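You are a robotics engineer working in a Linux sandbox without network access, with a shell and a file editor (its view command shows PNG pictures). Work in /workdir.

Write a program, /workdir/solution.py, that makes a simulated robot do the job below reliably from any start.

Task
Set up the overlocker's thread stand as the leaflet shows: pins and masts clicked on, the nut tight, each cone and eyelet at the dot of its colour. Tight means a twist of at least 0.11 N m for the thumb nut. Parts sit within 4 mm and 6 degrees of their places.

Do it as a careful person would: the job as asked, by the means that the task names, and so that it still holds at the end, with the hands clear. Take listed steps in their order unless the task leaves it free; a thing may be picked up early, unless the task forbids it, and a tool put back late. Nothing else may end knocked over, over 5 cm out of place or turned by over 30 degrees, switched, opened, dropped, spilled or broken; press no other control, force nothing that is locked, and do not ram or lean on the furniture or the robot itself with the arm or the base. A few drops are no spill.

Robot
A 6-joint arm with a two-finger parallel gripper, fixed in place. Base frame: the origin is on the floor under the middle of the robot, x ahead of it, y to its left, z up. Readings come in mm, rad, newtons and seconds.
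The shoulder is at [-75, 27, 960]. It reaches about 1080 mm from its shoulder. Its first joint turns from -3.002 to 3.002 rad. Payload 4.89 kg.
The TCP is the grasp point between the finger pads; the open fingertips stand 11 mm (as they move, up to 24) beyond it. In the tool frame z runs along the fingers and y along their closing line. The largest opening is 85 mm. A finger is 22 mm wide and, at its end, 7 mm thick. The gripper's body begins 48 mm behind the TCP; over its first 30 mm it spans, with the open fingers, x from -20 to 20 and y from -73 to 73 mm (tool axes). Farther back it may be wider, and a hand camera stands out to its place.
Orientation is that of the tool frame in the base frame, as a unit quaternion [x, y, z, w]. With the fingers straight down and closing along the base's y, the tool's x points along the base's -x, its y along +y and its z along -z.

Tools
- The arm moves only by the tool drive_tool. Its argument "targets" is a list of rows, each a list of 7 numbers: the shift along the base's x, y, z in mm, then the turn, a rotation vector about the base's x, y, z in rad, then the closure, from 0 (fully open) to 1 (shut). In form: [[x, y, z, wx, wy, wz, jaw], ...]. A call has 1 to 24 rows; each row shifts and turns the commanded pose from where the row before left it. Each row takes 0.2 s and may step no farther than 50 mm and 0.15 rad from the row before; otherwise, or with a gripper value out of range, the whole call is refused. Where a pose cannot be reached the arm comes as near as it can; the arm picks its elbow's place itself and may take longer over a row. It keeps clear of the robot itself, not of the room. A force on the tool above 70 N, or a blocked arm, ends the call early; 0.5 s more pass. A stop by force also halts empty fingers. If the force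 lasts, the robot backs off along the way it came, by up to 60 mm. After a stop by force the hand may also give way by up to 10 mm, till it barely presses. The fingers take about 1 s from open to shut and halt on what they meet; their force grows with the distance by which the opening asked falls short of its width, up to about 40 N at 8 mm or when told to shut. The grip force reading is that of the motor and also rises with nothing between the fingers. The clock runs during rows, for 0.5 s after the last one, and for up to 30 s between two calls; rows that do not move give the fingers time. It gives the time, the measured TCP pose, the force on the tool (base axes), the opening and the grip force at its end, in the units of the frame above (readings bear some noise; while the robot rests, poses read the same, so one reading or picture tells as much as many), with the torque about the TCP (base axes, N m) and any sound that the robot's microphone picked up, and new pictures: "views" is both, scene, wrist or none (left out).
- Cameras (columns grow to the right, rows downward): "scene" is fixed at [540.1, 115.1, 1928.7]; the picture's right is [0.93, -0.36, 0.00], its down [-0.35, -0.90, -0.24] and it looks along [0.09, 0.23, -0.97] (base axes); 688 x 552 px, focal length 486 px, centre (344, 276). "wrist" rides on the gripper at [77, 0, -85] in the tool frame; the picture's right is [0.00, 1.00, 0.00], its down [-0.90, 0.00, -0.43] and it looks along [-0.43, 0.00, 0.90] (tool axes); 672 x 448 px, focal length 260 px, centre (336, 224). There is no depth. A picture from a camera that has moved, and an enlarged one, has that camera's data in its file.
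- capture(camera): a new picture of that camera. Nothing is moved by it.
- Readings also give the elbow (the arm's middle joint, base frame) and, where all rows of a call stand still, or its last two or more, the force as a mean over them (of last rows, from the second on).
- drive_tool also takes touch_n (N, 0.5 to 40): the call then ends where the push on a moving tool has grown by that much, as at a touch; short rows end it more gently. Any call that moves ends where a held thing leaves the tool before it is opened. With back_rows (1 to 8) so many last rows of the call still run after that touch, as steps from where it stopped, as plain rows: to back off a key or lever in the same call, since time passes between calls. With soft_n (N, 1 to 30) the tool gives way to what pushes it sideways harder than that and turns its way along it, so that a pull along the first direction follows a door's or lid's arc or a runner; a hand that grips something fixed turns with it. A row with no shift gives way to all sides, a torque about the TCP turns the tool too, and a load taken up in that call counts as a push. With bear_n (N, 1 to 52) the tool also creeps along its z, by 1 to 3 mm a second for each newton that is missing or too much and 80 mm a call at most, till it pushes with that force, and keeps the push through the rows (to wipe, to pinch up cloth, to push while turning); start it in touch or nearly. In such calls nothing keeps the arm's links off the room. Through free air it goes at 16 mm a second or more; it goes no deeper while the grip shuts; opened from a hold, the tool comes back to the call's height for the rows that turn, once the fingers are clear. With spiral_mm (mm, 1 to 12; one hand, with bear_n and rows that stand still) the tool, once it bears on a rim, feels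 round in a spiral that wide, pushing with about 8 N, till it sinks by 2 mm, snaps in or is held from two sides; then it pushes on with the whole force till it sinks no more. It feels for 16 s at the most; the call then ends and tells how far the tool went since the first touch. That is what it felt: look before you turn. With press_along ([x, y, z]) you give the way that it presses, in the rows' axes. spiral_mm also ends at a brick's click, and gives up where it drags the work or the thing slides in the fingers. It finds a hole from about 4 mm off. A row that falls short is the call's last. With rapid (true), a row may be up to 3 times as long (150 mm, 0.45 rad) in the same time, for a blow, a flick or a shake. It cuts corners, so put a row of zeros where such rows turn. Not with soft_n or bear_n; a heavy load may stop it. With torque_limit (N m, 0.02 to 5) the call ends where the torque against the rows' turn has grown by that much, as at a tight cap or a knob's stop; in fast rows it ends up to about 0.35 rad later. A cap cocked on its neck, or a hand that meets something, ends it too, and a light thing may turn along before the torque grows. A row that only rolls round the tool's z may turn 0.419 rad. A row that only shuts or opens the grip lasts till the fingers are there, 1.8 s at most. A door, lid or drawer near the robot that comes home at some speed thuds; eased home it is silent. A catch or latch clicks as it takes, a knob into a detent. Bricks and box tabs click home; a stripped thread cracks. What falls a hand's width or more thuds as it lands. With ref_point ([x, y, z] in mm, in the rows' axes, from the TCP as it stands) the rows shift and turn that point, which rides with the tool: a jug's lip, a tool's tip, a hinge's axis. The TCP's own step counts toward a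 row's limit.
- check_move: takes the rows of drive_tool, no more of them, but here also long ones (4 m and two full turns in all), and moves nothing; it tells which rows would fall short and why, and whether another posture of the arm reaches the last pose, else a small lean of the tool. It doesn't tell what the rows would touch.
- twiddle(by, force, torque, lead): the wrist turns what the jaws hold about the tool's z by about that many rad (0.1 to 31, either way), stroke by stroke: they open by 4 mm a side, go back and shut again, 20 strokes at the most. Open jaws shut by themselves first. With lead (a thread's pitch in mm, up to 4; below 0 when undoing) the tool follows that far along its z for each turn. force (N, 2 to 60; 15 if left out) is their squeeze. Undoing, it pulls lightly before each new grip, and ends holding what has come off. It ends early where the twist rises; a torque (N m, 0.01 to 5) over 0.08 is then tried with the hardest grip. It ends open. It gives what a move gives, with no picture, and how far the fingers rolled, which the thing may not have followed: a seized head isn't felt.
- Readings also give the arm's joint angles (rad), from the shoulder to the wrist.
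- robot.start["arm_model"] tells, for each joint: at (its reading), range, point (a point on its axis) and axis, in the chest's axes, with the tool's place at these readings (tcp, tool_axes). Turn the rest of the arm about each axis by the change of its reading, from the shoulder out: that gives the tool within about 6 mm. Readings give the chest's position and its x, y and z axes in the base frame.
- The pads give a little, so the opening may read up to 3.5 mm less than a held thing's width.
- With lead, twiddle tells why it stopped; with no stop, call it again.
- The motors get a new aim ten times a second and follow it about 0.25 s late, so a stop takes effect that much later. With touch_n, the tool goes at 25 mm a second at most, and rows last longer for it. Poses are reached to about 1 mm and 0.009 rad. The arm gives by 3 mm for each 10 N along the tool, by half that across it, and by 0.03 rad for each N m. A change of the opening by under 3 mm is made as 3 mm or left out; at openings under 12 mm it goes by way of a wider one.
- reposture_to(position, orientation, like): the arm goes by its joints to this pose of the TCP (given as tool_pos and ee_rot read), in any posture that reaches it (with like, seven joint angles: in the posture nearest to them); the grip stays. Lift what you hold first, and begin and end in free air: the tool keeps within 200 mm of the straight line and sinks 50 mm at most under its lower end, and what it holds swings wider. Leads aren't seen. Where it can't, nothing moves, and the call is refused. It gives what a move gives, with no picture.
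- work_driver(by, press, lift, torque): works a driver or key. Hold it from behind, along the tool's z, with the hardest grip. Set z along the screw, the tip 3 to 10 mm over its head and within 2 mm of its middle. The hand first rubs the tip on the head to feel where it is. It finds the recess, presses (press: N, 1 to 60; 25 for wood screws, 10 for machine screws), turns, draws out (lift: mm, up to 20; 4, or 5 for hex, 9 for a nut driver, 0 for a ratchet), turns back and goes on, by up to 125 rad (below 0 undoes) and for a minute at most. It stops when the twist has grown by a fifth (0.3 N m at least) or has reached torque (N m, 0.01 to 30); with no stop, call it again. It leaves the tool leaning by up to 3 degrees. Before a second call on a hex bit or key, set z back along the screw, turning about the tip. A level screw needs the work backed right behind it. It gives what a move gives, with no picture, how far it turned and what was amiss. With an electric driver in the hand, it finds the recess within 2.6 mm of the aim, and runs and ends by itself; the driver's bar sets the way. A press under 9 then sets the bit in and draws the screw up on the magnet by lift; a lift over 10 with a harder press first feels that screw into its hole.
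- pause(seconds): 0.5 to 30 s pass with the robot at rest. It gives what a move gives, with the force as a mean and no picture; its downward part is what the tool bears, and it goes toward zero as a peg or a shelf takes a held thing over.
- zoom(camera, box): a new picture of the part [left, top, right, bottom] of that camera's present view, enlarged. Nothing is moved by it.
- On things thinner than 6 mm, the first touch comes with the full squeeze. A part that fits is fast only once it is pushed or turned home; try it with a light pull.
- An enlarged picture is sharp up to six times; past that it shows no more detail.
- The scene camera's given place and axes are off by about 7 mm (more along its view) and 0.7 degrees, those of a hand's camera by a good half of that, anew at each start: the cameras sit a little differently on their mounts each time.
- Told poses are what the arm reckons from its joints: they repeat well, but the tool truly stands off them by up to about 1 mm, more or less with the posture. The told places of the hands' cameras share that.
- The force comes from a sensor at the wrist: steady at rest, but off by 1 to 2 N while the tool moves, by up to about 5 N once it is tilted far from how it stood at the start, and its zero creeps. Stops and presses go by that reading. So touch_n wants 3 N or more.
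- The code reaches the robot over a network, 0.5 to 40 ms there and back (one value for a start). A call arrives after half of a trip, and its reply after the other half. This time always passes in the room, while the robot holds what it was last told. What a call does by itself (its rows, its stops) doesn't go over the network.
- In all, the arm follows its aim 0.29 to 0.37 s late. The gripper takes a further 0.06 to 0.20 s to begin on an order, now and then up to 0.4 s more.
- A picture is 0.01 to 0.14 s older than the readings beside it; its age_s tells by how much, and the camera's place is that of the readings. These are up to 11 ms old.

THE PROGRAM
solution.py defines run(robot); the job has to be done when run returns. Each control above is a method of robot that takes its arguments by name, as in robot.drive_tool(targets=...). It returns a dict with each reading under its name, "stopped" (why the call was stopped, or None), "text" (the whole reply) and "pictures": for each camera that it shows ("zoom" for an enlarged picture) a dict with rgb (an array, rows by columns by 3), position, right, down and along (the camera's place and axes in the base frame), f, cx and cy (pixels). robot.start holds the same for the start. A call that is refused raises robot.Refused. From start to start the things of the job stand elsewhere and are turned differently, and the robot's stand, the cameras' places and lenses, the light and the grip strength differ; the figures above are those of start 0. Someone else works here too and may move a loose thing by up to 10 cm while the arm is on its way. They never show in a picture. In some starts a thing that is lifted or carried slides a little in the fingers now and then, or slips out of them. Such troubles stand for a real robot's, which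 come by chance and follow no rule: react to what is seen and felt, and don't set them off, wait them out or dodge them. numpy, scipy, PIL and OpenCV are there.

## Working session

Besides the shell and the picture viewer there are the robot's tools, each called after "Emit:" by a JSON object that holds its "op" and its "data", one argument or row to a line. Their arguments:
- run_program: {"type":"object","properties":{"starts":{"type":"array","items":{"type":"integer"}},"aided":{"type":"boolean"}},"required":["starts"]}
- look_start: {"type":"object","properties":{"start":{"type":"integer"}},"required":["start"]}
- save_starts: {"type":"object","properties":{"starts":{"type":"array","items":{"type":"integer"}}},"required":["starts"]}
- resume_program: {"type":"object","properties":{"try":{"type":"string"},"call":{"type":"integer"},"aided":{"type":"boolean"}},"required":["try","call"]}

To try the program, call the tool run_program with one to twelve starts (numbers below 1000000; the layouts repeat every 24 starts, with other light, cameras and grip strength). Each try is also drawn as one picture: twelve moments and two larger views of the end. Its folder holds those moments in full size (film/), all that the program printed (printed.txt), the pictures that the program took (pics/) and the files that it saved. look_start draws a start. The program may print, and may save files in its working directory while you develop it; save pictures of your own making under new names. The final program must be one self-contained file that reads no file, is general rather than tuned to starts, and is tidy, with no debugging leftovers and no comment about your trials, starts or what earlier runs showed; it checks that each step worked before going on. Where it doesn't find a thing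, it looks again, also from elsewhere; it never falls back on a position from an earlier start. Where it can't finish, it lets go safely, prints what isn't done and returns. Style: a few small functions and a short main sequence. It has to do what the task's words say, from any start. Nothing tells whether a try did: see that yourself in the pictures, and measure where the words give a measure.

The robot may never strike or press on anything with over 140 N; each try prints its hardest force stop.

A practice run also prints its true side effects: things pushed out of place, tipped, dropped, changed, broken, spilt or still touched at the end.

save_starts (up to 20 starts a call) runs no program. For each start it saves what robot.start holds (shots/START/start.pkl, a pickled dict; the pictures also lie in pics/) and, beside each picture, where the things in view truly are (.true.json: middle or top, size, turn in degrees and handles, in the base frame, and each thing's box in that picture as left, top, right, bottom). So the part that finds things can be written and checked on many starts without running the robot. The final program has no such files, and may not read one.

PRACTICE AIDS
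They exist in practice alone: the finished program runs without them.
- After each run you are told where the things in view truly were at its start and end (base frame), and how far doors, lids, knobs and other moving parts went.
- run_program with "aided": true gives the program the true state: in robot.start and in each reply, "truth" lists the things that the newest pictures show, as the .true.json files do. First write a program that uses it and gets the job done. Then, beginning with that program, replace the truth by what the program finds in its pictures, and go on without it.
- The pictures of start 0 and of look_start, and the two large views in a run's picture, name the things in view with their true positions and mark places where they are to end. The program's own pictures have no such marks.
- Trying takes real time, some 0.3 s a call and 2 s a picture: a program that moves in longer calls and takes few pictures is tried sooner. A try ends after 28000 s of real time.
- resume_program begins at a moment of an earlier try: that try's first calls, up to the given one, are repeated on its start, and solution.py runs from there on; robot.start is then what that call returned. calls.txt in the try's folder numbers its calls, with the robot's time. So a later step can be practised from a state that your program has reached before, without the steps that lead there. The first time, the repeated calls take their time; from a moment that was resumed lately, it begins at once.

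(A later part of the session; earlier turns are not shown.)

Emit:
{"op": "run_program", "data": {
  "starts": [87,67,84,45,89,66,46,47]
}}

```text
start 87: the program ran to its end; ended at 1355 s after 602 calls; force stops 0; side effects: none; picture: runs/038_start87/film.png
truly, at the start (base frame, mm): thread stand base middle [710.0, 600.0, 756.0], turned 53.0 degrees; cone holder middle [802.0, 438.0, 756.0], turned -8.0 degrees; thread cone middle [340.0, 833.0, 795.0], turned -52.0 degrees; cone holder middle [765.0, 83.0, 756.0], turned 46.0 degrees; thread cone middle [469.0, 597.0, 795.0], turned -158.0 degrees; cone holder middle [793.0, 313.0, 756.0], turned 122.0 degrees; thread cone middle [595.0, 712.0, 795.0], turned -149.0 degrees; cone holder middle [823.0, -42.0, 756.0], turned 171.0 degrees; thread cone middle [422.0, 764.0, 795.0], turned -124.0 degrees; thread guide bar middle [652.0, 253.0, 746.0], turned -19.0 degrees; long mast middle [986.0, 216.0, 752.0], turned -121.0 degrees; mast extension middle [871.0, 120.0, 796.0], turned -33.0 degrees; spool pin middle [197.0, 669.0, 748.0], turned 120.0 degrees; spool pin middle [331.0, 687.0, 748.0], turned -84.0 degrees; spool pin middle [417.0, 437.0, 748.0], turned 110.0 degrees; spool pin middle [506.0, 373.0, 749.0], turned -100.0 degrees
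truly, at the end (base frame, mm): thread stand base middle [669.0, 584.0, 756.0], turned 56.0 degrees; thread cone middle [614.0, 480.0, 807.0], turned 4.0 degrees; thread cone middle [657.0, 544.0, 807.0], turned -75.0 degrees; thread cone middle [700.0, 608.0, 807.0], turned -47.0 degrees; thread cone middle [744.0, 674.0, 807.0], turned -82.0 degrees; thread guide bar middle [632.0, 608.0, 950.0], turned 56.0 degrees; long mast middle [626.0, 612.0, 815.0], turned 56.0 degrees; mast extension middle [626.0, 612.0, 911.0], turned 56.0 degrees; thumb nut middle [626.0, 612.0, 964.0], turned -95.0 degrees
the tool; the commanded pose is now the measured one).
   last: clock: 1173.0 | tool_pos: [504.4, 466.0, 878.6] | ee_rot: [-0.543, 0.83, 0.058, 0.114] | ft_force: [0.8, 0.0, -1.2] | ft_torque: [0.03, 0.08, 0.0] | gripper_width: 15.6 | gripper_force: 1.0 | joint angles: [0.553, 0.424, 0.0, 1.861, 2.512, 1.449, -0.592] | elbow: [205.1, 98.1, 1347.0] | joints allow a turn about the 
   look round [667.22 583.75 756.48] call 546
   base in [0.46]
   base in []
      sighting green [507.22 538.75 764.48] 0.46
      fit green cone 0.54 [449.88 580.62 785.77]
      sighting green [542.22 523.75 788.48] 0.26
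      fit green cone 0.53 [495.66 548.69 757.24]
      sighting green [467.22 553.75 748.48] 0.24
      fit green cone 0.54 [446.44 577.7  782.85]
      sighting green [507.22 543.75 812.48] 0.22
      fit green cone 0.59 [494.43 547.23 754.28]
      on seat blue cone [0.84 0.9  0.79 0.89]
      on seat red cone [0.76 0.86 0.83 0.87]
      on seat thumb nut [0.93 0.89]
      on seat cone holder [0.91]
      on seat cone holder []
   found green cone 0.77 [499.   547.19 795.23] 0 
@call 560 clock 1249.9 real 1760 cpu 286
   base in []
   examine green cone 0.87 [500.5  544.19 795.23] moved [ 1.5 -3.   0. ] 
   plan green cone cost 16 w 48 askew 0.0 up 1 seat True lean 20->20 q [0.72 0.6  1.77 2.71 1.64 0.19] -> [ 0.47  0.85  1.15  2.01  1.22 -1.56]
   confirm green cone 0.89 [0.53 0.2 ] 
   grip 47.5 slip [-0.43 -1.13 -0.24] [ 0.25 -0.32 -0.19] force [1.5, 0.3, -0.3]
   route 16 nodes of 1047 least 18 lows [44 44 50 59 40 55 73 95]
   hold 0.90 slide -0.4 202
   base 0.98 [ 0.78 -0.28  0.09]
   touch [ 0.07 -0.09 -0.6 ] [0.5, 0.4, -0.3] [-0.02, 0.04, 0.01]
   base 0.97 [-0.35  0.26 -0.19]
   confirm green cone 0.80 [ 0.63 -0.78] 
@call 579 clock 1301.5 real 1813 cpu 299
   examine yellow cone 0.89 [338.89 831.7  795.23] moved [ 1.5 -1.5  0. ] 
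   plan yellow cone cost 16 w 48 askew 0.0 up 1 seat True lean 20->20 q [1.1  0.94 1.12 2.4  1.59 0.05] -> [ 0.41  0.69  1.44  2.12  1.22 -1.62]
   confirm yellow cone 0.87 [-0.65 -0.35] 
   grip 47.5 slip [-0.11 -0.12  0.36] [ 0.06 -0.04 -0.05] force [0.7, 0.0, -0.4]
   route 23 nodes of 1714 least 22 lows [ 44  48  54  60  35  44  52  61  40  51  63 127]
   hold 0.93 slide -0.5 202
   base 0.97 [ 0.26 -0.14  0.04]
   touch [ 0.43  0.2  -0.59] [0.4, 0.5, -0.6] [0.0, 0.04, -0.02]
   base 0.97 [-0.2   0.14  0.05]
   confirm yellow cone 0.86 [-0.46  0.6 ] 
The thread stand is set up.
end calls 602 real 1864 cpu 308 mem 473

start 67: the program ran to its end; ended at 1836 s after 839 calls; force stops 0; side effects: none; picture: runs/038_start67/film.png
truly, at the start (base frame, mm): thread stand base middle [543.0, -267.0, 756.0], turned 43.0 degrees; cone holder middle [552.0, -601.0, 756.0], turned -179.0 degrees; thread cone middle [1003.0, -236.0, 795.0], turned 101.0 degrees; cone holder middle [472.0, -648.0, 756.0], turned 100.0 degrees; thread cone middle [740.0, -76.0, 795.0], turned -134.0 degrees; cone holder middle [790.0, -424.0, 756.0], turned 46.0 degrees; thread cone middle [873.0, -323.0, 795.0], turned -149.0 degrees; cone holder middle [594.0, -470.0, 756.0], turned 149.0 degrees; thread cone middle [862.0, -136.0, 795.0], turned 44.0 degrees; thread guide bar middle [262.0, -507.0, 746.0], turned 34.0 degrees; long mast middle [367.0, -714.0, 752.0], turned -3.0 degrees; mast extension middle [358.0, -596.0, 796.0], turned -141.0 degrees; spool pin middle [843.0, -2.0, 748.0], turned 32.0 degrees; spool pin middle [759.0, 26.0, 773.0], turned -101.0 degrees; spool pin middle [677.0, -51.0, 748.0], turned -158.0 degrees; spool pin middle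 [542.0, -41.0, 745.0], turned 158.0 degrees
truly, at the end (base frame, mm): thread stand base middle [543.0, -267.0, 756.0], turned 43.0 degrees; cone holder middle [638.0, -198.0, 780.0], turned -137.0 degrees; thread cone middle [467.0, -357.0, 807.0], turned -156.0 degrees; cone holder middle [466.0, -356.0, 780.0], turned 82.0 degrees; thread cone middle [524.0, -304.0, 807.0], turned -8.0 degrees; cone holder middle [581.0, -251.0, 780.0], turned 89.0 degrees; thread cone middle [581.0, -252.0, 807.0], turned -15.0 degrees; cone holder middle [523.0, -303.0, 780.0], turned 102.0 degrees; thread cone middle [638.0, -199.0, 807.0], turned 177.0 degrees; thread guide bar middle [513.0, -235.0, 950.0], turned 43.0 degrees; long mast middle [509.0, -230.0, 815.0], turned 133.0 degrees; mast extension middle [509.0, -230.0, 911.0], turned -137.0 degrees; thumb nut middle [509.0, -230.0, 964.0], turned 44.0 degrees
-0.62] 
@call 777 clock 1691.8 real 2342 cpu 384
   examine green cone 0.97 [740.2  -76.53 795.92] moved [0. 0. 0.] 
   plan green cone cost 19 w 48 askew 0.0 up 1 seat True lean 20->20 q [-0.32  0.56  1.84  2.75  1.55 -0.05] -> [-0.89  0.47  1.73  1.89  1.42 -2.72]
   confirm green cone 0.92 [0.77 0.03] 
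   grip 48.1 slip [-0.32  0.12  0.47] [0.07 0.   0.07] force [-2.2, 0.1, -0.3]
   route 18 nodes of 1035 least 23 lows [43 40 42 48 58 36 48 64 84]
   ! 787 drive_tool stopped in row 8: the held thing left the tool; the commanded pose is now the measured one None
Setback: the arm stopped short (stopped in row 8: the held thing left the tool; the commanded pose is now the measured one).
   last: clock: 1717.8 | tool_pos: [799.8, -219.0, 874.1] | ee_rot: [-0.161, 0.983, -0.026, 0.083] | ft_force: [-2.3, 0.2, -0.6] | ft_torque: [-0.03, -0.32, 0.02] | gripper_width: 0.0 | gripper_force: 7.5 | joint angles: [-0.482, 0.703, 0.0, 1.367, 2.234, 1.511, -0.801] | elbow: [306.9, -121.0, 1284.0] | joints allow a turn a
   found green cone 0.86 [ 775.9  -213.44  795.92] 0 
@call 795 clock 1726.9 real 2386 cpu 397
   examine green cone 0.96 [ 774.4  -214.94  795.92] moved [-1.5 -1.5  0. ] 
   plan green cone cost 19 w 48 askew 0.0 up 1 seat True lean 20->20 q [-0.47  0.67  1.63  2.66  1.59  0.05] -> [-0.89  0.47  1.73  1.89  1.42 -2.72]
   confirm green cone 0.92 [ 0.81 -0.24] 
   grip 47.6 slip [-0.21  0.39  0.17] [-0.03  0.2  -0.27] force [-2.6, 0.3, -0.5]
   route 15 nodes of 770 least 20 lows [ 48  46  50  59  39  52  71 127]
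   hold 0.93 slide -0.2 203
   base 0.98 [-0.09  0.2  -0.02]
   touch [ 0.35 -0.54 -0.35] [-2.4, -1.0, -0.2] [0.16, -0.36, -0.1]
   base 0.98 [-0.46  0.3   0.01]
   confirm green cone 0.91 [-0.24 -0.12] 
@call 816 clock 1784.2 real 2450 cpu 411
   examine yellow cone 0.88 [1004.04 -235.05  795.92] moved [-4.5 -1.5  0. ] 
   plan yellow cone cost 18 w 48 askew 0.0 up 1 seat True lean 25->25 q [-0.4   1.17  0.69  2.29  1.51 -0.12] -> [-1.07  0.47  1.75  1.83  1.36 -2.65]
   confirm yellow cone 0.88 [-0.52  0.29] 
   grip 48.4 slip [-0.31  0.17 -0.36] [0.03 0.06 0.05] force [-2.0, 0.1, 0.5]
   route 22 nodes of 1315 least 21 lows [48 50 53 58 33 41 49 56 33 44 89]
   hold 0.86 slide -0.9 214
   base 0.97 [ 0.21  0.16 -0.05]
   touch [ 0.6   0.36 -1.01] [-2.4, -0.2, 0.1] [0.06, -0.31, -0.13]
   base 0.95 [-0.19  0.21  0.04]
   confirm yellow cone 0.90 [ 0.48 -0.91] 
   base in []
The thread stand is set up.
end calls 839 real 2503 cpu 419 mem 504

start 84: the program ran to its end; ended at 1182 s after 538 calls; force stops 0; side effects: none; picture: runs/038_start84/film.png
truly, at the start (base frame, mm): thread stand base middle [590.0, 412.0, 756.0], turned -45.0 degrees; cone holder middle [760.0, 231.0, 756.0], turned 56.0 degrees; thread cone middle [341.0, 689.0, 795.0], turned -100.0 degrees; cone holder middle [803.0, -50.0, 756.0], turned -41.0 degrees; thread cone middle [361.0, 535.0, 795.0], turned -17.0 degrees; cone holder middle [682.0, 533.0, 756.0], turned -178.0 degrees; thread cone middle [587.0, 648.0, 795.0], turned -38.0 degrees; cone holder middle [775.0, 130.0, 756.0], turned 50.0 degrees; thread cone middle [189.0, 667.0, 795.0], turned -82.0 degrees; thread guide bar middle [563.0, 231.0, 746.0], turned -59.0 degrees; long mast middle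 [908.0, 248.0, 752.0], turned 100.0 degrees; mast extension middle [718.0, 104.0, 796.0], turned -39.0 degrees; spool pin middle [105.0, 562.0, 747.0], turned -66.0 degrees; spool pin middle [257.0, 560.0, 773.0], turned -73.0 degrees; spool pin middle [226.0, 474.0, 748.0], turned 163.0 degrees; spool pin middle [329.0, 410.0, 748.0], turned -156.0 degrees
truly, at the end (base frame, mm): thread stand base middle [590.0, 412.0, 756.0], turned -45.0 degrees; cone holder middle [554.0, 431.0, 780.0], turned 40.0 degrees; thread cone middle [501.0, 486.0, 807.0], turned -146.0 degrees; cone holder middle [664.0, 320.0, 780.0], turned -11.0 degrees; thread cone middle [555.0, 431.0, 807.0], turned -47.0 degrees; cone holder middle [609.0, 376.0, 780.0], turned 151.0 degrees; thread cone middle [610.0, 375.0, 807.0], turned -68.0 degrees; cone holder middle [499.0, 486.0, 780.0], turned 67.0 degrees; thread cone middle [664.0, 321.0, 807.0], turned -127.0 degrees; thread guide bar middle [622.0, 443.0, 950.0], turned -45.0 degrees; long mast middle [627.0, 448.0, 815.0], turned -45.0 degrees; mast extension middle [627.0, 448.0, 911.0], turned 45.0 degrees; thumb nut middle [627.0, 448.0, 964.0], turned -73.0 degrees
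w 48 askew 0.0 up 1 seat True lean 20->20 q [ 1.16  0.56  1.85  2.76  1.52 -0.14] -> [ 0.25  0.54  1.84  2.72  1.48 -0.25]
   confirm blue cone 0.95 [0.17 0.58] 
   grip 48.1 slip [ 0.3  0.1 -0.2] [ 0.02 -0.17  0.04] force [-0.2, -1.9, 0.5]
   route 21 nodes of 2014 least 21 lows [ 49  58  34  43  51  59  35  42  50  57 127]
   hold 0.95 slide -0.4 221
   base 0.98 [-0.72  0.8   0.23]
   touch [ 0.59  0.3  -0.1 ] [0.1, -0.9, 0.7] [0.14, -0.06, 0.08]
   base 0.98 [ 0.28 -0.03 -0.15]
   confirm blue cone 0.91 [0.4  1.12] 
@call 475 clock 1046.2 real 1553 cpu 242
   examine red cone 0.95 [587.76 646.91 794.89] moved [-1.5  0.   0. ] 
   plan red cone cost 15 w 48 askew 0.0 up 1 seat True lean 20->20 q [ 0.72  0.84  1.31  2.5   1.55 -0.06] -> [0.42 0.52 1.88 2.74 1.63 0.15]
   confirm red cone 0.91 [0.51 0.78] 
   grip 48.1 slip [-0.05  0.31  0.1 ] [0.29 0.03 0.09] force [0.0, -0.9, 0.1]
   route 15 nodes of 989 least 23 lows [ 49  49  71  89 104 116 123 127]
   hold 0.94 slide -0.1 223
   base 0.96 [-0.29 -0.06  0.18]
   touch [0.61 0.08 0.07] [0.2, -1.1, 0.6] [0.16, -0.06, 0.07]
   base 0.98 [ 0.47 -0.03 -0.23]
   confirm red cone 0.86 [0.98 0.59] 
@call 495 clock 1091.8 real 1607 cpu 255
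   examine green cone 0.96 [361.76 534.01 794.89] moved [-1.5 -1.5  0. ] 
   plan green cone cost 15 w 48 askew 0.0 up 1 seat True lean 20->20 q [0.84 0.45 2.05 2.85 1.59 0.06] -> [0.55 0.51 1.89 2.74 1.67 0.28]
   confirm green cone 0.92 [0.69 1.53] 
   grip 48.1 slip [-0.02 -0.57  0.4 ] [ 0.07  0.09 -0.19] force [0.0, -1.3, 0.6]
   route 9 nodes of 402 least 22 lows [ 49  69  89 108 127]
   hold 0.90 slide 0.0 221
   base 0.98 [-0.48 -0.11  0.13]
   touch [0.78 0.01 0.14] [0.2, -0.7, 1.2] [0.1, -0.05, 0.04]
   base 0.98 [ 0.47 -0.02 -0.14]
   confirm green cone 0.85 [1.03 0.08] 
@call 515 clock 1133.4 real 1663 cpu 265
   examine yellow cone 0.91 [341.69 688.39 794.89] moved [0. 0. 0.] 
   plan yellow cone cost 15 w 48 askew 0.0 up 1 seat True lean 20->20 q [ 1.    0.67  1.65  2.66  1.55 -0.05] -> [0.68 0.51 1.88 2.71 1.71 0.4 ]
   confirm yellow cone 0.89 [0.28 0.73] 
   grip 47.6 slip [-0.02  0.45 -0.2 ] [ 0.33 -0.02 -0.12] force [-0.3, -0.6, 0.4]
   route 12 nodes of 785 least 25 lows [43 63 49 65 79 90]
   hold 0.85 slide -0.1 223
   base 0.98 [-0.01  0.14  0.02]
   touch [ 0.32 -0.09  0.07] [0.0, -0.4, 0.7] [0.05, -0.01, 0.03]
   base 0.98 [-0.03 -0.27 -0.01]
   confirm yellow cone 0.78 [0.31 0.05] 
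The thread stand is set up.
end calls 538 real 1718 cpu 276 mem 496

start 45: the program ran to its end; ended at 1165 s after 547 calls; force stops 0; side effects: none; picture: runs/038_start45/film.png
truly, at the start (base frame, mm): thread stand base middle [521.0, 588.0, 756.0], turned 44.0 degrees; cone holder middle [687.0, 465.0, 756.0], turned -119.0 degrees; thread cone middle [289.0, 817.0, 795.0], turned -13.0 degrees; cone holder middle [743.0, 285.0, 756.0], turned -12.0 degrees; thread cone middle [342.0, 636.0, 795.0], turned 65.0 degrees; cone holder middle [797.0, 403.0, 756.0], turned 179.0 degrees; thread cone middle [423.0, 747.0, 795.0], turned -13.0 degrees; cone holder middle [578.0, 437.0, 756.0], turned 103.0 degrees; thread cone middle [228.0, 712.0, 795.0], turned 54.0 degrees; thread guide bar middle [584.0, 213.0, 746.0], turned -41.0 degrees; long mast middle [1017.0, 239.0, 752.0], turned -41.0 degrees; mast extension middle [868.0, 211.0, 796.0], turned -53.0 degrees; spool pin middle [157.0, 618.0, 748.0], turned -111.0 degrees; spool pin middle [199.0, 648.0, 773.0], turned -36.0 degrees; spool pin middle [214.0, 586.0, 748.0], turned 170.0 degrees; spool pin middle [274.0, 554.0, 749.0], turned -150.0 degrees
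truly, at the end (base frame, mm): thread stand base middle [521.0, 589.0, 756.0], turned 44.0 degrees; cone holder middle [502.0, 553.0, 780.0], turned -105.0 degrees; thread cone middle [446.0, 498.0, 807.0], turned 29.0 degrees; cone holder middle [558.0, 607.0, 780.0], turned 17.0 degrees; thread cone middle [502.0, 554.0, 807.0], turned 114.0 degrees; cone holder middle [446.0, 498.0, 780.0], turned -152.0 degrees; thread cone middle [557.0, 606.0, 807.0], turned 32.0 degrees; thread cone middle [613.0, 662.0, 807.0], turned 114.0 degrees; thread guide bar middle [490.0, 620.0, 950.0], turned 44.0 degrees; long mast middle [485.0, 625.0, 815.0], turned -136.0 degrees; mast extension middle [485.0, 625.0, 911.0], turned -46.0 degrees; thumb nut middle [485.0, 625.0, 964.0], turned -79.0 degrees
 1.68 2.67 1.61 0.12] -> [ 0.62  0.98  0.92  1.94  1.22 -1.46]
   confirm blue cone 0.94 [0.46 0.62] 
   grip 48.0 slip [-0.11  0.12 -0.65] [ 0.3  -0.08  0.28] force [2.4, 1.2, 0.9]
   route 25 nodes of 1962 least 19 lows [ 44  46  48  54  60  37  46  57  36  49  64  64 128]
   hold 0.92 slide -0.4 209
   base 0.98 [ 0.94  0.28 -0.03]
   touch [ 0.18  0.27 -0.22] [2.7, 0.6, 1.2] [-0.1, 0.36, 0.13]
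   base 0.98 [-0.39  0.45 -0.23]
   confirm blue cone 0.90 [-1.15  1.13] 
@call 482 clock 1014.5 real 1575 cpu 252
   examine red cone 0.96 [421.78 748.06 795.05] moved [ 0.  -4.5  0. ] 
   plan red cone cost 16 w 48 askew 0.0 up 1 seat True lean 20->20 q [ 0.95  0.83  1.33  2.51  1.54 -0.1 ] -> [ 0.61  0.76  1.37  2.26  1.25 -1.19]
   confirm red cone 0.90 [-0.1   0.26] 
   grip 47.2 slip [-0.12  0.05 -0.05] [-0.1  -0.   -0.06] force [2.3, 1.0, 0.5]
   route 16 nodes of 962 least 21 lows [ 43  43  80 123 136 150 165 150]
   hold 0.90 slide -0.1 206
   base 0.97 [ 0.54 -0.73  0.21]
   touch [-0.29 -0.1  -0.19] [2.5, 0.4, 1.5] [-0.08, 0.33, 0.14]
   base 0.98 [-0.3   0.55 -0.21]
   confirm red cone 0.85 [-1.21 -0.04] 
@call 502 clock 1061.7 real 1634 cpu 265
   examine green cone 0.97 [340.21 635.17 795.05] moved [0. 0. 0.] 
   plan green cone cost 16 w 48 askew 0.0 up 1 seat True lean 20->20 q [ 0.95  0.58  1.8   2.74  1.54 -0.09] -> [ 0.59  0.6   1.65  2.38  1.24 -1.21]
   confirm green cone 0.93 [0.24 0.41] 
   grip 48.0 slip [-0.36 -0.35  0.05] [-0.06 -0.14  0.18] force [2.8, 0.7, 1.3]
   route 16 nodes of 941 least 17 lows [44 44 53 33 48 65 85 95]
   hold 0.90 slide -2.4 208
   base 0.98 [ 0.27 -0.52  0.13]
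   touch [0.68 0.11 0.11] [2.6, 0.4, 1.4] [-0.05, 0.34, 0.13]
   base 0.98 [-0.21  0.48 -0.12]
   confirm green cone 0.84 [0.6  0.95] 
@call 524 clock 1111.5 real 1699 cpu 278
   examine yellow cone 0.91 [287.16 816.55 795.05] moved [ 0.  -1.5  0. ] 
   plan yellow cone cost 16 w 48 askew 0.0 up 1 seat True lean 20->20 q [1.15 0.87 1.24 2.47 1.61 0.1 ] -> [ 0.57  0.46  1.9   2.47  1.24 -1.23]
   confirm yellow cone 0.87 [-0.52  0.24] 
   grip 47.2 slip [ 0.2  -0.06  0.65] [-0.12 -0.04  0.19] force [1.8, 1.1, 0.8]
   route 18 nodes of 1636 least 24 lows [ 42  53  64  43  54  64  73 114 123]
   hold 0.94 slide -7.4 206
   base 0.98 [ 0.44 -0.04  0.03]
   touch [ 0.83 -0.04 -0.4 ] [2.2, 0.2, 0.9] [-0.05, 0.27, 0.12]
   base 0.98 [-0.06 -0.14  0.03]
   confirm yellow cone 0.80 [ 0.31 -0.99] 
The thread stand is set up.
end calls 547 real 1760 cpu 290 mem 540

start 89: the program ran to its end; ended at 1218 s after 559 calls; force stops 0; side effects: none; picture: runs/038_start89/film.png
truly, at the start (base frame, mm): thread stand base middle [707.0, 515.0, 756.0], turned -43.0 degrees; cone holder middle [762.0, 278.0, 756.0], turned 129.0 degrees; thread cone middle [466.0, 937.0, 795.0], turned 129.0 degrees; cone holder middle [845.0, -23.0, 756.0], turned 171.0 degrees; thread cone middle [482.0, 612.0, 795.0], turned -49.0 degrees; cone holder middle [743.0, 144.0, 756.0], turned -54.0 degrees; thread cone middle [483.0, 772.0, 795.0], turned 152.0 degrees; cone holder middle [1007.0, 194.0, 756.0], turned -127.0 degrees; thread cone middle [370.0, 715.0, 795.0], turned -103.0 degrees; thread guide bar middle [597.0, 264.0, 746.0], turned 127.0 degrees; long mast middle [841.0, 249.0, 752.0], turned -136.0 degrees; mast extension middle [767.0, 85.0, 796.0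], turned -40.0 degrees; spool pin middle [152.0, 748.0, 748.0], turned -176.0 degrees; spool pin middle [292.0, 635.0, 748.0], turned -136.0 degrees; spool pin middle [273.0, 535.0, 748.0], turned -128.0 degrees; spool pin middle [332.0, 483.0, 749.0], turned -167.0 degrees
truly, at the end (base frame, mm): thread stand base middle [685.0, 501.0, 756.0], turned -41.0 degrees; cone holder middle [706.0, 465.0, 780.0], turned 103.0 degrees; thread cone middle [589.0, 569.0, 807.0], turned 72.0 degrees; cone holder middle [764.0, 414.0, 780.0], turned -155.0 degrees; thread cone middle [649.0, 517.0, 807.0], turned -76.0 degrees; cone holder middle [648.0, 517.0, 780.0], turned -125.0 degrees; thread cone middle [706.0, 467.0, 807.0], turned 111.0 degrees; cone holder middle [589.0, 568.0, 780.0], turned -138.0 degrees; thread cone middle [765.0, 415.0, 807.0], turned -130.0 degrees; thread guide bar middle [715.0, 535.0, 950.0], turned -42.0 degrees; long mast middle [719.0, 540.0, 815.0], turned -42.0 degrees; mast extension middle [719.0, 540.0, 911.0], turned 49.0 degrees; thumb nut middle [719.0, 540.0, 964.0], turned -30.0 degrees
1 seat True lean 20->20 q [ 0.98  0.73  1.52  2.6   1.55 -0.06] -> [ 0.34  0.78  1.38  2.51  1.49 -0.23]
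   confirm blue cone 0.92 [-0.17  0.6 ] 
   grip 47.4 slip [-0.29  0.55  0.53] [-0.19 -0.34  0.04] force [0.2, -0.5, 1.6]
   route 18 nodes of 1161 least 21 lows [43 53 63 41 51 61 39 49 91]
   hold 0.94 slide -0.6 213
   base 0.98 [0.5  0.22 0.3 ]
   touch [ 0.38 -0.08 -0.41] [-0.4, -0.5, 1.2] [0.05, -0.05, 0.0]
   base 0.98 [ 0.3   0.3  -0.23]
   confirm blue cone 0.91 [0.01 0.16] 
@call 493 clock 1078.7 real 1598 cpu 247
   examine red cone 0.86 [482.89 771.2  794.86] moved [-1.5 -1.5  0. ] 
   plan red cone cost 15 w 48 askew 0.0 up 1 seat True lean 20->20 q [ 0.9   0.94  1.12  2.4   1.52 -0.14] -> [0.47 0.75 1.44 2.54 1.62 0.14]
   confirm red cone 0.89 [0.09 0.31] 
   grip 48.5 slip [0.52 0.33 0.23] [ 0.15 -0.01  0.12] force [-0.1, -1.2, 1.7]
   route 17 nodes of 966 least 23 lows [ 50  50  64  45  58  37  47  56 127]
   hold 0.93 slide -0.4 214
   base 0.96 [-0.7  -0.35  0.19]
   touch [ 0.39  0.42 -0.17] [-0.8, -0.5, 0.9] [0.1, -0.11, 0.02]
   base 0.98 [ 1.07  0.11 -0.34]
   confirm red cone 0.85 [-0.62  0.56] 
@call 514 clock 1123.7 real 1658 cpu 258
   examine green cone 0.96 [481.46 612.42 794.86] moved [0. 0. 0.] 
   plan green cone cost 15 w 48 askew 0.0 up 1 seat True lean 20->20 q [0.79 0.67 1.65 2.66 1.57 0.  ] -> [0.58 0.73 1.48 2.55 1.66 0.24]
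   confirm green cone 0.92 [0.97 0.82] 
   grip 48.1 slip [ 0.47  0.25 -0.07] [-0.1  -0.01  0.25] force [-0.4, -0.8, 1.0]
   route 8 nodes of 276 least 25 lows [ 43  67  92 116]
   hold 0.88 slide -0.2 212
   base 0.98 [-0.31 -0.52  0.18]
   touch [ 0.9  -0.57 -0.16] [0.5, -0.8, 1.8] [0.01, 0.06, 0.04]
   base 0.98 [ 0.49  0.33 -0.18]
   confirm green cone 0.83 [ 1.63 -0.35] 
@call 536 clock 1167.0 real 1709 cpu 270
   examine yellow cone 0.98 [465.66 937.48 794.86] moved [-1.5 -1.5  0. ] 
   plan yellow cone cost 53 w 48 askew 0.0 up 1 seat True lean 30->30 q [ 0.99  1.34  0.39  2.23  1.41 -0.28] -> [0.71 0.73 1.59 2.81 1.76 0.34]
   confirm yellow cone 0.83 [-0.24 -0.66] 
   grip 48.1 slip [-0.36 -0.71  0.52] [0.21 0.26 0.44] force [-0.6, -0.7, 0.8]
   route 17 nodes of 1057 least 12 lows [ 46  62  45  59  39  49  57  62 128]
   hold 0.93 slide -0.7 225
   base 0.98 [-0.09 -0.15  0.06]
   touch [ 0.59 -0.03 -0.44] [-1.1, -1.7, 1.3] [0.17, -0.02, 0.13]
   base 0.98 [-0.29 -0.08 -0.03]
   confirm yellow cone 0.81 [-0.45 -0.61] 
The thread stand is set up.
end calls 559 real 1757 cpu 276 mem 549

start 66: the program ran to its end; ended at 1344 s after 633 calls; force stops 0; side effects: none; picture: runs/038_start66/film.png
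truly, at the start (base frame, mm): thread stand base middle [668.0, 536.0, 756.0], turned 131.0 degrees; cone holder middle [480.0, 458.0, 756.0], turned 83.0 degrees; thread cone middle [393.0, 858.0, 795.0], turned 66.0 degrees; cone holder middle [852.0, 55.0, 756.0], turned -72.0 degrees; thread cone middle [473.0, 677.0, 795.0], turned -42.0 degrees; cone holder middle [817.0, 348.0, 756.0], turned 82.0 degrees; thread cone middle [671.0, 767.0, 795.0], turned 18.0 degrees; cone holder middle [879.0, 434.0, 756.0], turned 144.0 degrees; thread cone middle [377.0, 719.0, 795.0], turned -22.0 degrees; thread guide bar middle [687.0, 213.0, 746.0], turned 123.0 degrees; long mast middle [883.0, 306.0, 752.0], turned -134.0 degrees; mast extension middle [879.0, 183.0, 796.0], turned -58.0 degrees; spool pin middle [228.0, 743.0, 748.0], turned -102.0 degrees; spool pin middle [303.0, 630.0, 748.0], turned 102.0 degrees; spool pin middle [359.0, 541.0, 748.0], turned -97.0 degrees; spool pin middle [394.0, 609.0, 749.0], turned -152.0 degrees
truly, at the end (base frame, mm): thread stand base middle [668.0, 537.0, 756.0], turned 131.0 degrees; thread cone middle [754.0, 457.0, 807.0], turned 92.0 degrees; thread cone middle [704.0, 516.0, 807.0], turned 104.0 degrees; thread cone middle [652.0, 575.0, 807.0], turned -136.0 degrees; thread cone middle [602.0, 635.0, 807.0], turned 19.0 degrees; thread guide bar middle [635.0, 508.0, 950.0], turned 131.0 degrees; long mast middle [630.0, 503.0, 815.0], turned -49.0 degrees; mast extension middle [630.0, 503.0, 911.0], turned -49.0 degrees; thumb nut middle [630.0, 503.0, 964.0], turned -160.0 degrees
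0.47]
   examine red cone 0.95 [670.27 768.01 796.16] moved [-1.5 -1.5  0. ] 
   plan red cone cost 246 w 48 askew 0.0 up 1 seat False lean 20->20 q [ 0.76  1.26  0.46  2.07  1.56 -0.02] -> [ 0.99  0.62  1.74  2.7   1.55 -0.05]
   confirm red cone 0.88 [2.14 0.54] 
   grip 48.0 slip [-0.28 -0.31  0.93] [ 0.11 -0.02 -0.2 ] force [0.0, -0.4, 3.4]
   route 13 nodes of 119 least 25 lows [48 50 50 49 47 44 38]
   down [ 0.19  0.59 -0.5 ]
@call 565 clock 1161.9 real 1730 cpu 252
   examine red cone 0.95 [327.67 665.36 796.16] moved [0.  1.5 0. ] 
   plan red cone cost 66 w 45 askew 0.0 up 1 seat True lean 15->15 q [ 1.    0.6   1.66  2.53  1.56 -0.05] -> [0.65 1.13 0.5  1.41 1.71 2.57]
   confirm red cone 0.89 [0.46 0.53] 
   grip 44.8 slip [-0.66 -0.67 -0.28] [0.31 0.04 0.19] force [-0.3, 0.3, 0.4]
   route 29 nodes of 2205 least 18 lows [ 44  45  47  51  55  60  34  39  44  50  55  94 100 107 107]
   hold 0.91 slide 0.4 187
   base 0.98 [ 0.38 -0.12 -0.07]
   touch [-0.1  -0.61  0.33] [-0.1, -0.6, -0.6] [0.02, 0.0, 0.0]
   base 0.98 [-0.03  0.37  0.11]
   confirm red cone 0.93 [-1.01  0.05] 
@call 590 clock 1229.2 real 1807 cpu 274
   base in []
   examine green cone 0.97 [473.66 678.16 796.16] moved [1.5 0.  0. ] 
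   plan green cone cost 70 w 45 askew 0.0 up 1 seat True lean 15->15 q [0.86 0.76 1.38 2.4  1.59 0.07] -> [ 0.49  1.13  0.5   1.37  1.49 -2.85]
   confirm green cone 0.92 [0.91 0.51] 
   grip 44.8 slip [ 0.12 -0.01  0.02] [-0.08 -0.08 -0.06] force [0.1, -0.7, 0.6]
   route 26 nodes of 1267 least 18 lows [43 43 45 48 53 59 34 40 47 55 33 43 75]
   hold 0.91 slide 0.5 186
   base 0.98 [ 0.05  0.19 -0.06]
   touch [0.48 0.06 0.49] [-0.4, -0.9, 0.7] [0.09, -0.05, -0.02]
   base 0.98 [-0.01  0.02  0.02]
   confirm green cone 0.93 [0.02 0.01] 
@call 611 clock 1285.0 real 1868 cpu 292
   examine yellow cone 0.79 [393.2  861.31 796.16] moved [0. 0. 0.] 
   plan yellow cone cost 33 w 53 askew 0.0 up 1 seat True lean 20->20 q [0.96 1.2  0.58 1.84 1.23 1.76] -> [0.35 1.16 0.53 1.42 1.35 0.66]
   confirm yellow cone 0.91 [-0.16  1.23] 
   grip 52.8 slip [-0.42  0.03  0.01] [-0.1   0.09  0.28] force [-1.1, 0.8, 0.3]
   route 26 nodes of 1248 least 19 lows [50 53 57 62 35 40 45 51 58 32 40 75 75]
   hold 0.93 slide 0.9 168
   base 0.98 [ 0.19 -0.42  0.1 ]
   touch [-0.35  0.12  0.51] [-0.4, 0.5, 0.4] [-0.07, -0.03, 0.06]
   base 0.98 [ 0.54  0.4  -0.22]
   confirm yellow cone 0.92 [-1.18  0.62] 
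The thread stand is set up.
end calls 633 real 1924 cpu 305 mem 495

start 46: the program ran to its end; ended at 1087 s after 517 calls; force stops 0; side effects: none; picture: runs/038_start46/film.png
truly, at the start (base frame, mm): thread stand base middle [564.0, 448.0, 756.0], turned -46.0 degrees; cone holder middle [1017.0, 163.0, 756.0], turned -119.0 degrees; thread cone middle [477.0, 860.0, 795.0], turned 121.0 degrees; cone holder middle [716.0, 214.0, 756.0], turned -102.0 degrees; thread cone middle [365.0, 588.0, 795.0], turned -8.0 degrees; cone holder middle [623.0, 57.0, 756.0], turned -171.0 degrees; thread cone middle [543.0, 716.0, 795.0], turned -146.0 degrees; cone holder middle [714.0, 492.0, 756.0], turned 117.0 degrees; thread cone middle [325.0, 745.0, 795.0], turned 107.0 degrees; thread guide bar middle [510.0, 282.0, 746.0], turned -50.0 degrees; long mast middle [883.0, 62.0, 752.0], turned 130.0 degrees; mast extension middle [834.0, 251.0, 796.0], turned -65.0 degrees; spool pin middle [143.0, 682.0, 748.0], turned -159.0 degrees; spool pin middle [238.0, 648.0, 748.0], turned -132.0 degrees; spool pin middle [296.0, 462.0, 748.0], turned -39.0 degrees; spool pin middle [353.0, 436.0, 749.0], turned 35.0 degrees
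truly, at the end (base frame, mm): thread stand base middle [564.0, 448.0, 756.0], turned -46.0 degrees; cone holder middle [528.0, 467.0, 780.0], turned -120.0 degrees; thread cone middle [473.0, 522.0, 807.0], turned 90.0 degrees; cone holder middle [582.0, 410.0, 780.0], turned -104.0 degrees; thread cone middle [529.0, 467.0, 807.0], turned -40.0 degrees; cone holder middle [474.0, 523.0, 780.0], turned 143.0 degrees; thread cone middle [582.0, 411.0, 807.0], turned -178.0 degrees; cone holder middle [636.0, 354.0, 780.0], turned 101.0 degrees; thread cone middle [637.0, 355.0, 807.0], turned 76.0 degrees; thread guide bar middle [596.0, 479.0, 950.0], turned -47.0 degrees; long mast middle [601.0, 483.0, 815.0], turned 133.0 degrees; mast extension middle [601.0, 483.0, 911.0], turned -47.0 degrees; thumb nut middle [601.0, 483.0, 964.0], turned -155.0 degrees
True lean 20->20 q [1.06 0.75 1.48 2.58 1.58 0.01] -> [ 0.33  0.53  1.86  2.73  1.51 -0.16]
   confirm blue cone 0.94 [0.3  0.48] 
   grip 47.3 slip [-0.25  0.   -0.13] [ 0.34 -0.27 -0.16] force [0.2, 2.2, -0.5]
   route 21 nodes of 1599 least 24 lows [ 43  43  57  37  49  60  37  46  53  59 127]
   hold 0.91 slide 0.2 214
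   base 0.99 [-1.18  0.27  0.3 ]
   touch [0.08 0.01 0.2 ] [0.9, 1.3, -0.7] [-0.07, 0.01, -0.04]
   base 0.98 [ 0.62 -0.23 -0.2 ]
   confirm blue cone 0.92 [1.37 1.03] 
@call 453 clock 954.1 real 1508 cpu 241
   examine red cone 0.85 [544.22 717.01 794.83] moved [ 0.  -4.5  0. ] 
   plan red cone cost 15 w 48 askew 0.0 up 1 seat True lean 20->20 q [0.82 0.9  1.19 2.44 1.58 0.04] -> [0.49 0.52 1.87 2.73 1.66 0.24]
   confirm red cone 0.90 [0.13 0.71] 
   grip 47.5 slip [0.04 0.12 0.57] [-0.07 -0.22 -0.14] force [-0.3, 1.4, -0.7]
   route 23 nodes of 1276 least 23 lows [ 42  42  42  42  64  52  36  49  54  61  63 127]
   hold 0.90 slide 0.4 214
   base 0.98 [-0.45  0.22  0.1 ]
   touch [-0.16  0.25  0.25] [1.1, 0.7, -0.4] [-0.04, -0.02, -0.01]
   base 0.98 [ 0.44 -0.22 -0.15]
   confirm red cone 0.86 [0.19 0.31] 
@call 476 clock 1002.5 real 1563 cpu 254
   examine green cone 0.96 [365.31 588.26 794.83] moved [0. 0. 0.] 
   plan green cone cost 15 w 48 askew 0.0 up 1 seat True lean 20->20 q [0.9  0.53 1.9  2.78 1.61 0.11] -> [0.63 0.52 1.87 2.71 1.7  0.37]
   confirm green cone 0.92 [0.72 1.24] 
   grip 48.0 slip [-0.7   0.3  -0.03] [ 0.01 -0.06 -0.21] force [0.3, 1.4, -0.7]
   route 9 nodes of 372 least 25 lows [ 43  66  88 108 127]
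   hold 0.90 slide 0.3 214
   base 0.99 [-0.27  0.22  0.11]
   touch [-0.33  0.05  0.33] [0.1, 0.6, -0.9] [-0.06, -0.05, -0.03]
   base 0.98 [ 0.46 -0.07 -0.12]
   confirm green cone 0.87 [1.14 0.08] 
@call 496 clock 1042.7 real 1611 cpu 264
   examine yellow cone 0.91 [478.41 861.55 794.83] moved [ 0.  -4.5  0. ] 
   plan yellow cone cost 17 w 48 askew 0.0 up 1 seat True lean 20->20 q [1.   1.18 0.63 2.15 1.64 0.2 ] -> [0.76 0.54 1.83 2.67 1.74 0.5 ]
   confirm yellow cone 0.89 [-0.42 -1.14] 
   grip 47.3 slip [ 0.39  0.12 -0.03] [ 0.05 -0.17 -0.22] force [0.5, 1.0, -0.9]
   route 15 nodes of 1154 least 11 lows [ 42  36  58  44  57  65  67 128]
   hold 0.90 slide -0.4 215
   base 0.98 [-0.24  0.18  0.03]
   touch [-0.02 -0.17 -0.09] [0.6, 0.8, -0.8] [-0.09, -0.07, -0.02]
   base 0.98 [0.25 0.03 0.03]
   confirm yellow cone 0.82 [-1.61 -1.04] 
The thread stand is set up.
end calls 517 real 1667 cpu 272 mem 533

start 47: the program ran to its end; ended at 1005 s after 377 calls; force stops 0; side effects: none; picture: runs/038_start47/film.png
truly, at the start (base frame, mm): thread stand base middle [708.0, 431.0, 756.0], turned 133.0 degrees; cone holder middle [708.0, 220.0, 756.0], turned -153.0 degrees; thread cone middle [382.0, 805.0, 795.0], turned 15.0 degrees; cone holder middle [677.0, 128.0, 756.0], turned -97.0 degrees; thread cone middle [422.0, 531.0, 795.0], turned 157.0 degrees; cone holder middle [1029.0, 68.0, 756.0], turned -132.0 degrees; thread cone middle [453.0, 723.0, 795.0], turned 152.0 degrees; cone holder middle [985.0, 279.0, 756.0], turned -148.0 degrees; thread cone middle [353.0, 634.0, 795.0], turned -111.0 degrees; thread guide bar middle [527.0, 356.0, 746.0], turned 139.0 degrees; long mast middle [847.0, 197.0, 752.0], turned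 16.0 degrees; mast extension middle [962.0, 140.0, 796.0], turned -51.0 degrees; spool pin middle [253.0, 790.0, 748.0], turned 153.0 degrees; spool pin middle [259.0, 594.0, 748.0], turned -102.0 degrees; spool pin middle [304.0, 509.0, 748.0], turned 82.0 degrees; spool pin middle [359.0, 446.0, 748.0], turned 179.0 degrees
truly, at the end (base frame, mm): thread stand base middle [708.0, 431.0, 756.0], turned 133.0 degrees; cone holder middle [708.0, 220.0, 756.0], turned -153.0 degrees; thread cone middle [382.0, 805.0, 795.0], turned 15.0 degrees; cone holder middle [677.0, 128.0, 756.0], turned -97.0 degrees; thread cone middle [422.0, 531.0, 795.0], turned 157.0 degrees; cone holder middle [1029.0, 68.0, 756.0], turned -132.0 degrees; thread cone middle [453.0, 723.0, 795.0], turned 152.0 degrees; cone holder middle [985.0, 279.0, 756.0], turned -148.0 degrees; thread cone middle [353.0, 634.0, 795.0], turned -111.0 degrees; thread guide bar middle [527.0, 356.0, 746.0], turned 139.0 degrees; long mast middle [847.0, 197.0, 752.0], turned 16.0 degrees; mast extension middle [962.0, 140.0, 796.0], turned -51.0 degrees; spool pin middle [744.0, 411.0, 785.0], turned 179.0 degrees; spool pin middle [259.0, 594.0, 748.0], turned -102.0 degrees; spool pin middle [691.0, 468.0, 785.0], turned 178.0 degrees; spool pin middle [798.0, 354.0, 785.0], turned -166.0 degrees
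73 0.56 0.55 0.73 0.64]
      on seat spool pin [0.67 0.72 0.69 0.55 0.68]
   found spool pin 0.78 [250.38 595.05 749.02] 98 
@call 322 clock 843.6 real 1226 cpu 334
   look round [250.38 595.05 749.02] call 332
      sighting white [280.38 600.05 756.41] 0.49
      fit spool pin 0.87 [288.54 603.3  755.15]
   sought spool pin 0.87 [257.28 594.05 749.99] slant 99 
   settled [257.28 594.05 749.02] slant 98 astray False seat False 
      on seat spool pin [0.48]
      on seat spool pin [0.58]
      on seat spool pin [0.58]
   examine spool pin 0.86 [257.28 594.05 749.02] moved [0. 0. 0.] 
   plan spool pin cost 280 w 8 askew 0.0 up 1 seat False lean 49->50 q [ 1.3   0.83  2.    3.36  2.26 -2.32] -> [1.15 0.85 2.01 3.72 1.65 0.07]
   follow spool pin 0.47 bare 0.57
Setback: something has been moved.
   last: taken
   look round [707.58 430.9  756.41] call 352
   follow guide bar 0.53 bare 0.05
      sighting white [862.58 525.9  756.41] 0.38
      fit spool pin 0.52 [856.35 530.19 753.77]
      sighting white [802.58 575.9  756.41] 0.28
      fit spool pin 0.54 [798.75 580.25 754.59]
      sighting white [897.58 495.9  748.41] 0.25
      fit spool pin 0.52 [917.77 474.55 754.85]
      sighting white [852.58 515.9  836.41] 0.19
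      fit spool pin 0.44 [850.69 520.99 852.12]
      on seat spool pin [0.75 0.52 0.58 0.63 0.66]
      on seat spool pin [0.7  0.5  0.53 0.7  0.65]
      on seat spool pin [0.74 0.74 0.66 0.55 0.65]
   found spool pin 0.77 [250.38 594.32 749.02] 98 
@call 359 clock 951.2 real 1338 cpu 375
   look round [250.38 594.32 749.02] call 369
      sighting white [280.38 599.32 756.41] 0.45
      fit spool pin 0.86 [288.37 603.91 755.15]
   sought spool pin 0.86 [257.11 594.65 749.99] slant 99 
   settled [257.11 594.65 749.02] slant 98 astray False seat False 
      on seat spool pin [0.41]
      on seat spool pin [0.46]
      on seat spool pin [0.61]
   examine spool pin 0.86 [257.11 593.15 749.02] moved [ 0.  -1.5  0. ] 
   plan spool pin cost 280 w 8 askew 0.0 up 1 seat False lean 49->50 q [ 1.3   0.83  2.    3.36  2.26 -2.33] -> [1.15 0.85 2.01 3.72 1.65 0.07]
   follow spool pin 0.47 bare 0.59
Setback: something has been moved.
   last: taken
Not done: spool pin not on, cone holder not on, cone holder not on, cone holder not on, cone holder not on, long mast not on, mast extension not on, guide bar not on, thumb nut not on, yellow cone not on, green cone not on, red cone not on, blue cone not on.
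end calls 377 real 1385 cpu 387 mem 510
```

```bash
cd /workdir; grep -n -E "Setback|follow|found|plan |camera|base in" runs/038_start47/printed.txt | cut -c1-170 | head -70; for s in 87 67 84 45 89 66 46; do echo == $s; grep -E "Setback|slide \[|overreach" runs/038_start$s/printed.txt | cut -c1-150; done; ls runs/038_start47/pics | tail -30 | tr '\n' ' '; ls runs/038_start47/*.pkl | tr '\n' ' '
```

```text
2:   base in [0.79 0.74 0.66 0.66]
3:   base in [0.77]
4:   camera [-0.12 -5.3  -1.24] [ 0.18  0.4  -0.47] base [707.55 431.23 740.41] [0.27 0.24 0.23 0.19 0.17 0.13 0.08 0.04]
5:   base in [0.8]
7:   found blue cone 0.87 [345.72 636.63 795.16] 0 
8:   found green cone 0.83 [417.16 532.26 795.16] 0 
9:   found red cone 0.82 [447.3  726.85 795.16] 0 
10:   found yellow cone 0.78 [372.87 811.29 795.16] 0 
11:   found guide bar 0.72 [521.11 349.21 746.41] 0 
12:   found cone holder 0.90 [1031.01   69.11  756.26] 0 
13:   found cone holder 0.88 [987.   279.29 756.26] 0 
14:   found cone holder 0.87 [710.11 218.73 756.26] 0 
15:   found cone holder 0.87 [680.51 125.5  756.26] 0 
16:   found long mast 0.81 [850.87 196.37 752.48] 96 
17:   found mast extension 0.80 [964.05 138.92 796.41] 0 
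18:   found thumb nut 0.90 [740.12  72.24 748.21] 0 
19:   found spool pin 0.85 [353.88 444.35 749.02] 98 
20:   found spool pin 0.82 [297.33 507.53 749.02] 98 
21:   found spool pin 0.77 [250.38 594.7  749.02] 98 
22:   found spool pin 0.71 [241.5  795.03 749.02] 98 
24:   follow spool pin 0.89 bare 0.43
25:   follow spool pin 0.78 bare 0.49
27:   plan spool pin cost 283 w 8 askew 0.0 up 1 seat False lean 49->50 q [ 1.3   0.83  2.    3.36  2.26 -2.32] -> [1.17 0.83 2.08 3.77 1.67 0.08]
28:   follow spool pin 0.80 bare 0.54
29:   follow spool pin 0.47 bare 0.62
30:   follow spool pin 0.69 bare 0.42
31:Setback: something has been moved.
33:   follow spool pin 0.79 bare 0.46
34:   found spool pin 0.78 [250.38 595.28 749.02] 98 
36:   follow spool pin 0.80 bare 0.49
38:   plan spool pin cost 380 w 8 askew 0.0 up -0 seat False lean 2->2 q [ 0.73  0.49  2.06  2.56  1.55 -1.33] -> [1.27 0.78 1.5  2.3  1.58 0.22]
44:   follow spool pin 0.81 bare 0.42
46:   plan spool pin cost 281 w 8 askew 0.0 up 1 seat False lean 44->55 q [1.22 1.29 0.45 0.99 1.45 0.13] -> [ 1.17  0.9   2.03  3.87  1.39 -0.13]
47:   follow spool pin 0.77 bare 0.65
54:   plan spool pin cost 0 w 8 askew 0.0 up 1 seat True lean 0->0 q [1.24 0.75 1.48 2.23 1.57 0.11] -> [0.28 0.96 1.03 1.99 1.57 0.05]
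55:   follow spool pin 0.77 bare 0.56
56:   follow spool pin 0.79 bare 0.64
68:   follow spool pin 0.82 bare 0.52
70:   plan spool pin cost 360 w 8 askew 0.0 up -0 seat False lean 2->2 q [ 1.17  1.    1.06  2.08  1.56 -0.43] -> [1.19 0.8  1.46 2.28 1.58 0.49]
71:   follow spool pin 0.78 bare 0.66
78:   plan spool pin cost 278 w 8 askew 0.0 up 1 seat False lean 44->55 q [1.09 1.24 0.57 1.08 1.31 0.28] -> [1.25 0.91 1.96 3.82 1.73 0.12]
79:   follow spool pin 0.64 bare 0.49
86:   plan spool pin cost 0 w 8 askew 0.0 up 1 seat True lean 0->0 q [ 1.19  0.76  1.46  2.22  1.57 -0.12] -> [ 0.37  0.91  1.13  2.04  1.57 -0.12]
87:   follow spool pin 0.75 bare 0.65
99:   follow spool pin 0.87 bare 0.45
101:   plan spool pin cost 366 w 8 askew 0.0 up -0 seat False lean 2->2 q [0.88 0.54 1.97 2.54 1.58 0.52] -> [1.19 0.8  1.46 2.28 1.58 0.49]
108:   plan spool pin cost 278 w 8 askew 0.0 up 1 seat False lean 44->55 q [1.09 1.24 0.56 1.08 1.31 0.28] -> [1.25 0.91 1.96 3.82 1.73 0.12]
115:   plan spool pin cost 0 w 8 askew 0.0 up 1 seat True lean 0->0 q [ 1.19  0.76  1.46  2.22  1.57 -0.12] -> [ 0.47  0.88  1.18  2.07  1.57 -0.03]
116:   follow spool pin 0.77 bare 0.62
129:   plan spool pin cost 282 w 8 askew 0.0 up 1 seat False lean 49->50 q [ 1.3   0.83  2.    3.36  2.26 -2.32] -> [1.19 0.84 2.01 3.73 1.68 0.09]
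130:   follow spool pin 0.47 bare 0.61
131:Setback: something has been moved.
133:   found spool pin 0.78 [250.38 595.05 749.02] 98 
144:   plan spool pin cost 280 w 8 askew 0.0 up 1 seat False lean 49->50 q [ 1.3   0.83  2.    3.36  2.26 -2.32] -> [1.15 0.85 2.01 3.72 1.65 0.07]
145:   follow spool pin 0.47 bare 0.58
146:Setback: something has been moved.
149:   follow guide bar 0.53 bare 0.06
161:   found spool pin 0.77 [250.38 594.32 749.02] 98 
172:   plan spool pin cost 280 w 8 askew 0.0 up 1 seat False lean 49->50 q [ 1.3   0.83  2.    3.36  2.26 -2.32] -> [1.15 0.85 2.01 3.72 1.65 0.07]
173:   follow spool pin 0.47 bare 0.60
174:Setback: something has been moved.
177:   follow guide bar 0.54 bare 0.06
189:   found spool pin 0.78 [250.38 595.28 749.02] 98 
200:   plan spool pin cost 280 w 8 askew 0.0 up 1 seat False lean 49->50 q [ 1.3   0.83  2.    3.36  2.26 -2.32] -> [1.15 0.85 2.01 3.72 1.65 0.07]
201:   follow spool pin 0.47 bare 0.60
202:Setback: something has been moved.
205:   follow guide bar 0.54 bare 0.06
217:   found spool pin 0.78 [250.38 595.05 749.02] 98 
228:   plan spool pin cost 280 w 8 askew 0.0 up 1 seat False lean 49->50 q [ 1.3   0.83  2.    3.36  2.26 -2.32] -> [1.15 0.85 2.01 3.72 1.65 0.07]
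229:   follow spool pin 0.47 bare 0.57
== 87
   slide [-39.57 -19.25   0.  ] None [8.1, 3.3, -0.3] [0.05, -0.07, 0.32]
   overreach 2
   slide [-10.69  -5.45   0.  ] None [7.9, 4.4, -0.1] [0.13, -0.06, 0.29]
   overreach -6
Setback: the arm stopped short (stopped in row 6: the held thing left the tool; the commanded pose is now the measured one).
Setback: the arm stopped short (stopped in row 5: the held thing left the tool; the commanded pose is now the measured one).
== 67
Setback: the arm stopped short (stopped in row 6: the held thing left the tool; the commanded pose is now the measured one).
Setback: the long mast did not come down on the table.
Setback: the long mast did not go home.
Setback: the long mast did not go home.
Setback: the long mast did not go home.
Setback: the long mast did not go home.
Setback: the arm stopped short (stopped in row 8: the held thing left the tool; the commanded pose is now the measured one).
== 84
== 45
Setback: the arm stopped short (stopped in row 13: the held thing left the tool; the commanded pose is now the measured one).
== 89
   slide [-24.48 -13.58   0.  ] None [9.4, 3.4, 0.5] [0.05, 0.02, 0.32]
   overreach -9
== 66
Setback: the long mast did not go home.
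== 46
383_wrist.json 383_wrist.png 385_wrist.json 385_wrist.png 389_scene.json 389_scene.png 390_zoom.json 390_zoom.png 391_zoom.json 391_zoom.png 392_zoom.json 392_zoom.png 393_zoom.json 393_zoom.png 395_wrist.json 395_wrist.png 397_wrist.json 397_wrist.png 399_wrist.json 399_wrist.png 401_wrist.json 401_wrist.png 403_wrist.json 403_wrist.png 405_wrist.json 405_wrist.png 409_scene.json 409_scene.png 410_wrist.json 410_wrist.png runs/038_start47/fits.pkl runs/038_start47/look221.pkl runs/038_start47/look241.pkl runs/038_start47/look258.pkl runs/038_start47/look278.pkl runs/038_start47/look295.pkl runs/038_start47/look315.pkl runs/038_start47/look33.pkl runs/038_start47/look332.pkl runs/038_start47/look352.pkl runs/038_start47/look369.pkl runs/038_start47/state0.pkl runs/038_start47/state111.pkl runs/038_start47/state125.pkl runs/038_start47/state147.pkl runs/038_start47/state161.pkl runs/038_start47/state175.pkl runs/038_start47/state196.pkl runs/038_start47/state211.pkl runs/038_start47/state248.pkl runs/038_start47/state285.pkl runs/038_start47/state322.pkl runs/038_start47/state33.pkl runs/038_start47/state359.pkl runs/038_start47/state48.pkl runs/038_start47/state62.pkl runs/038_start47/state76.pkl runs/038_start47/state97.pkl 
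```

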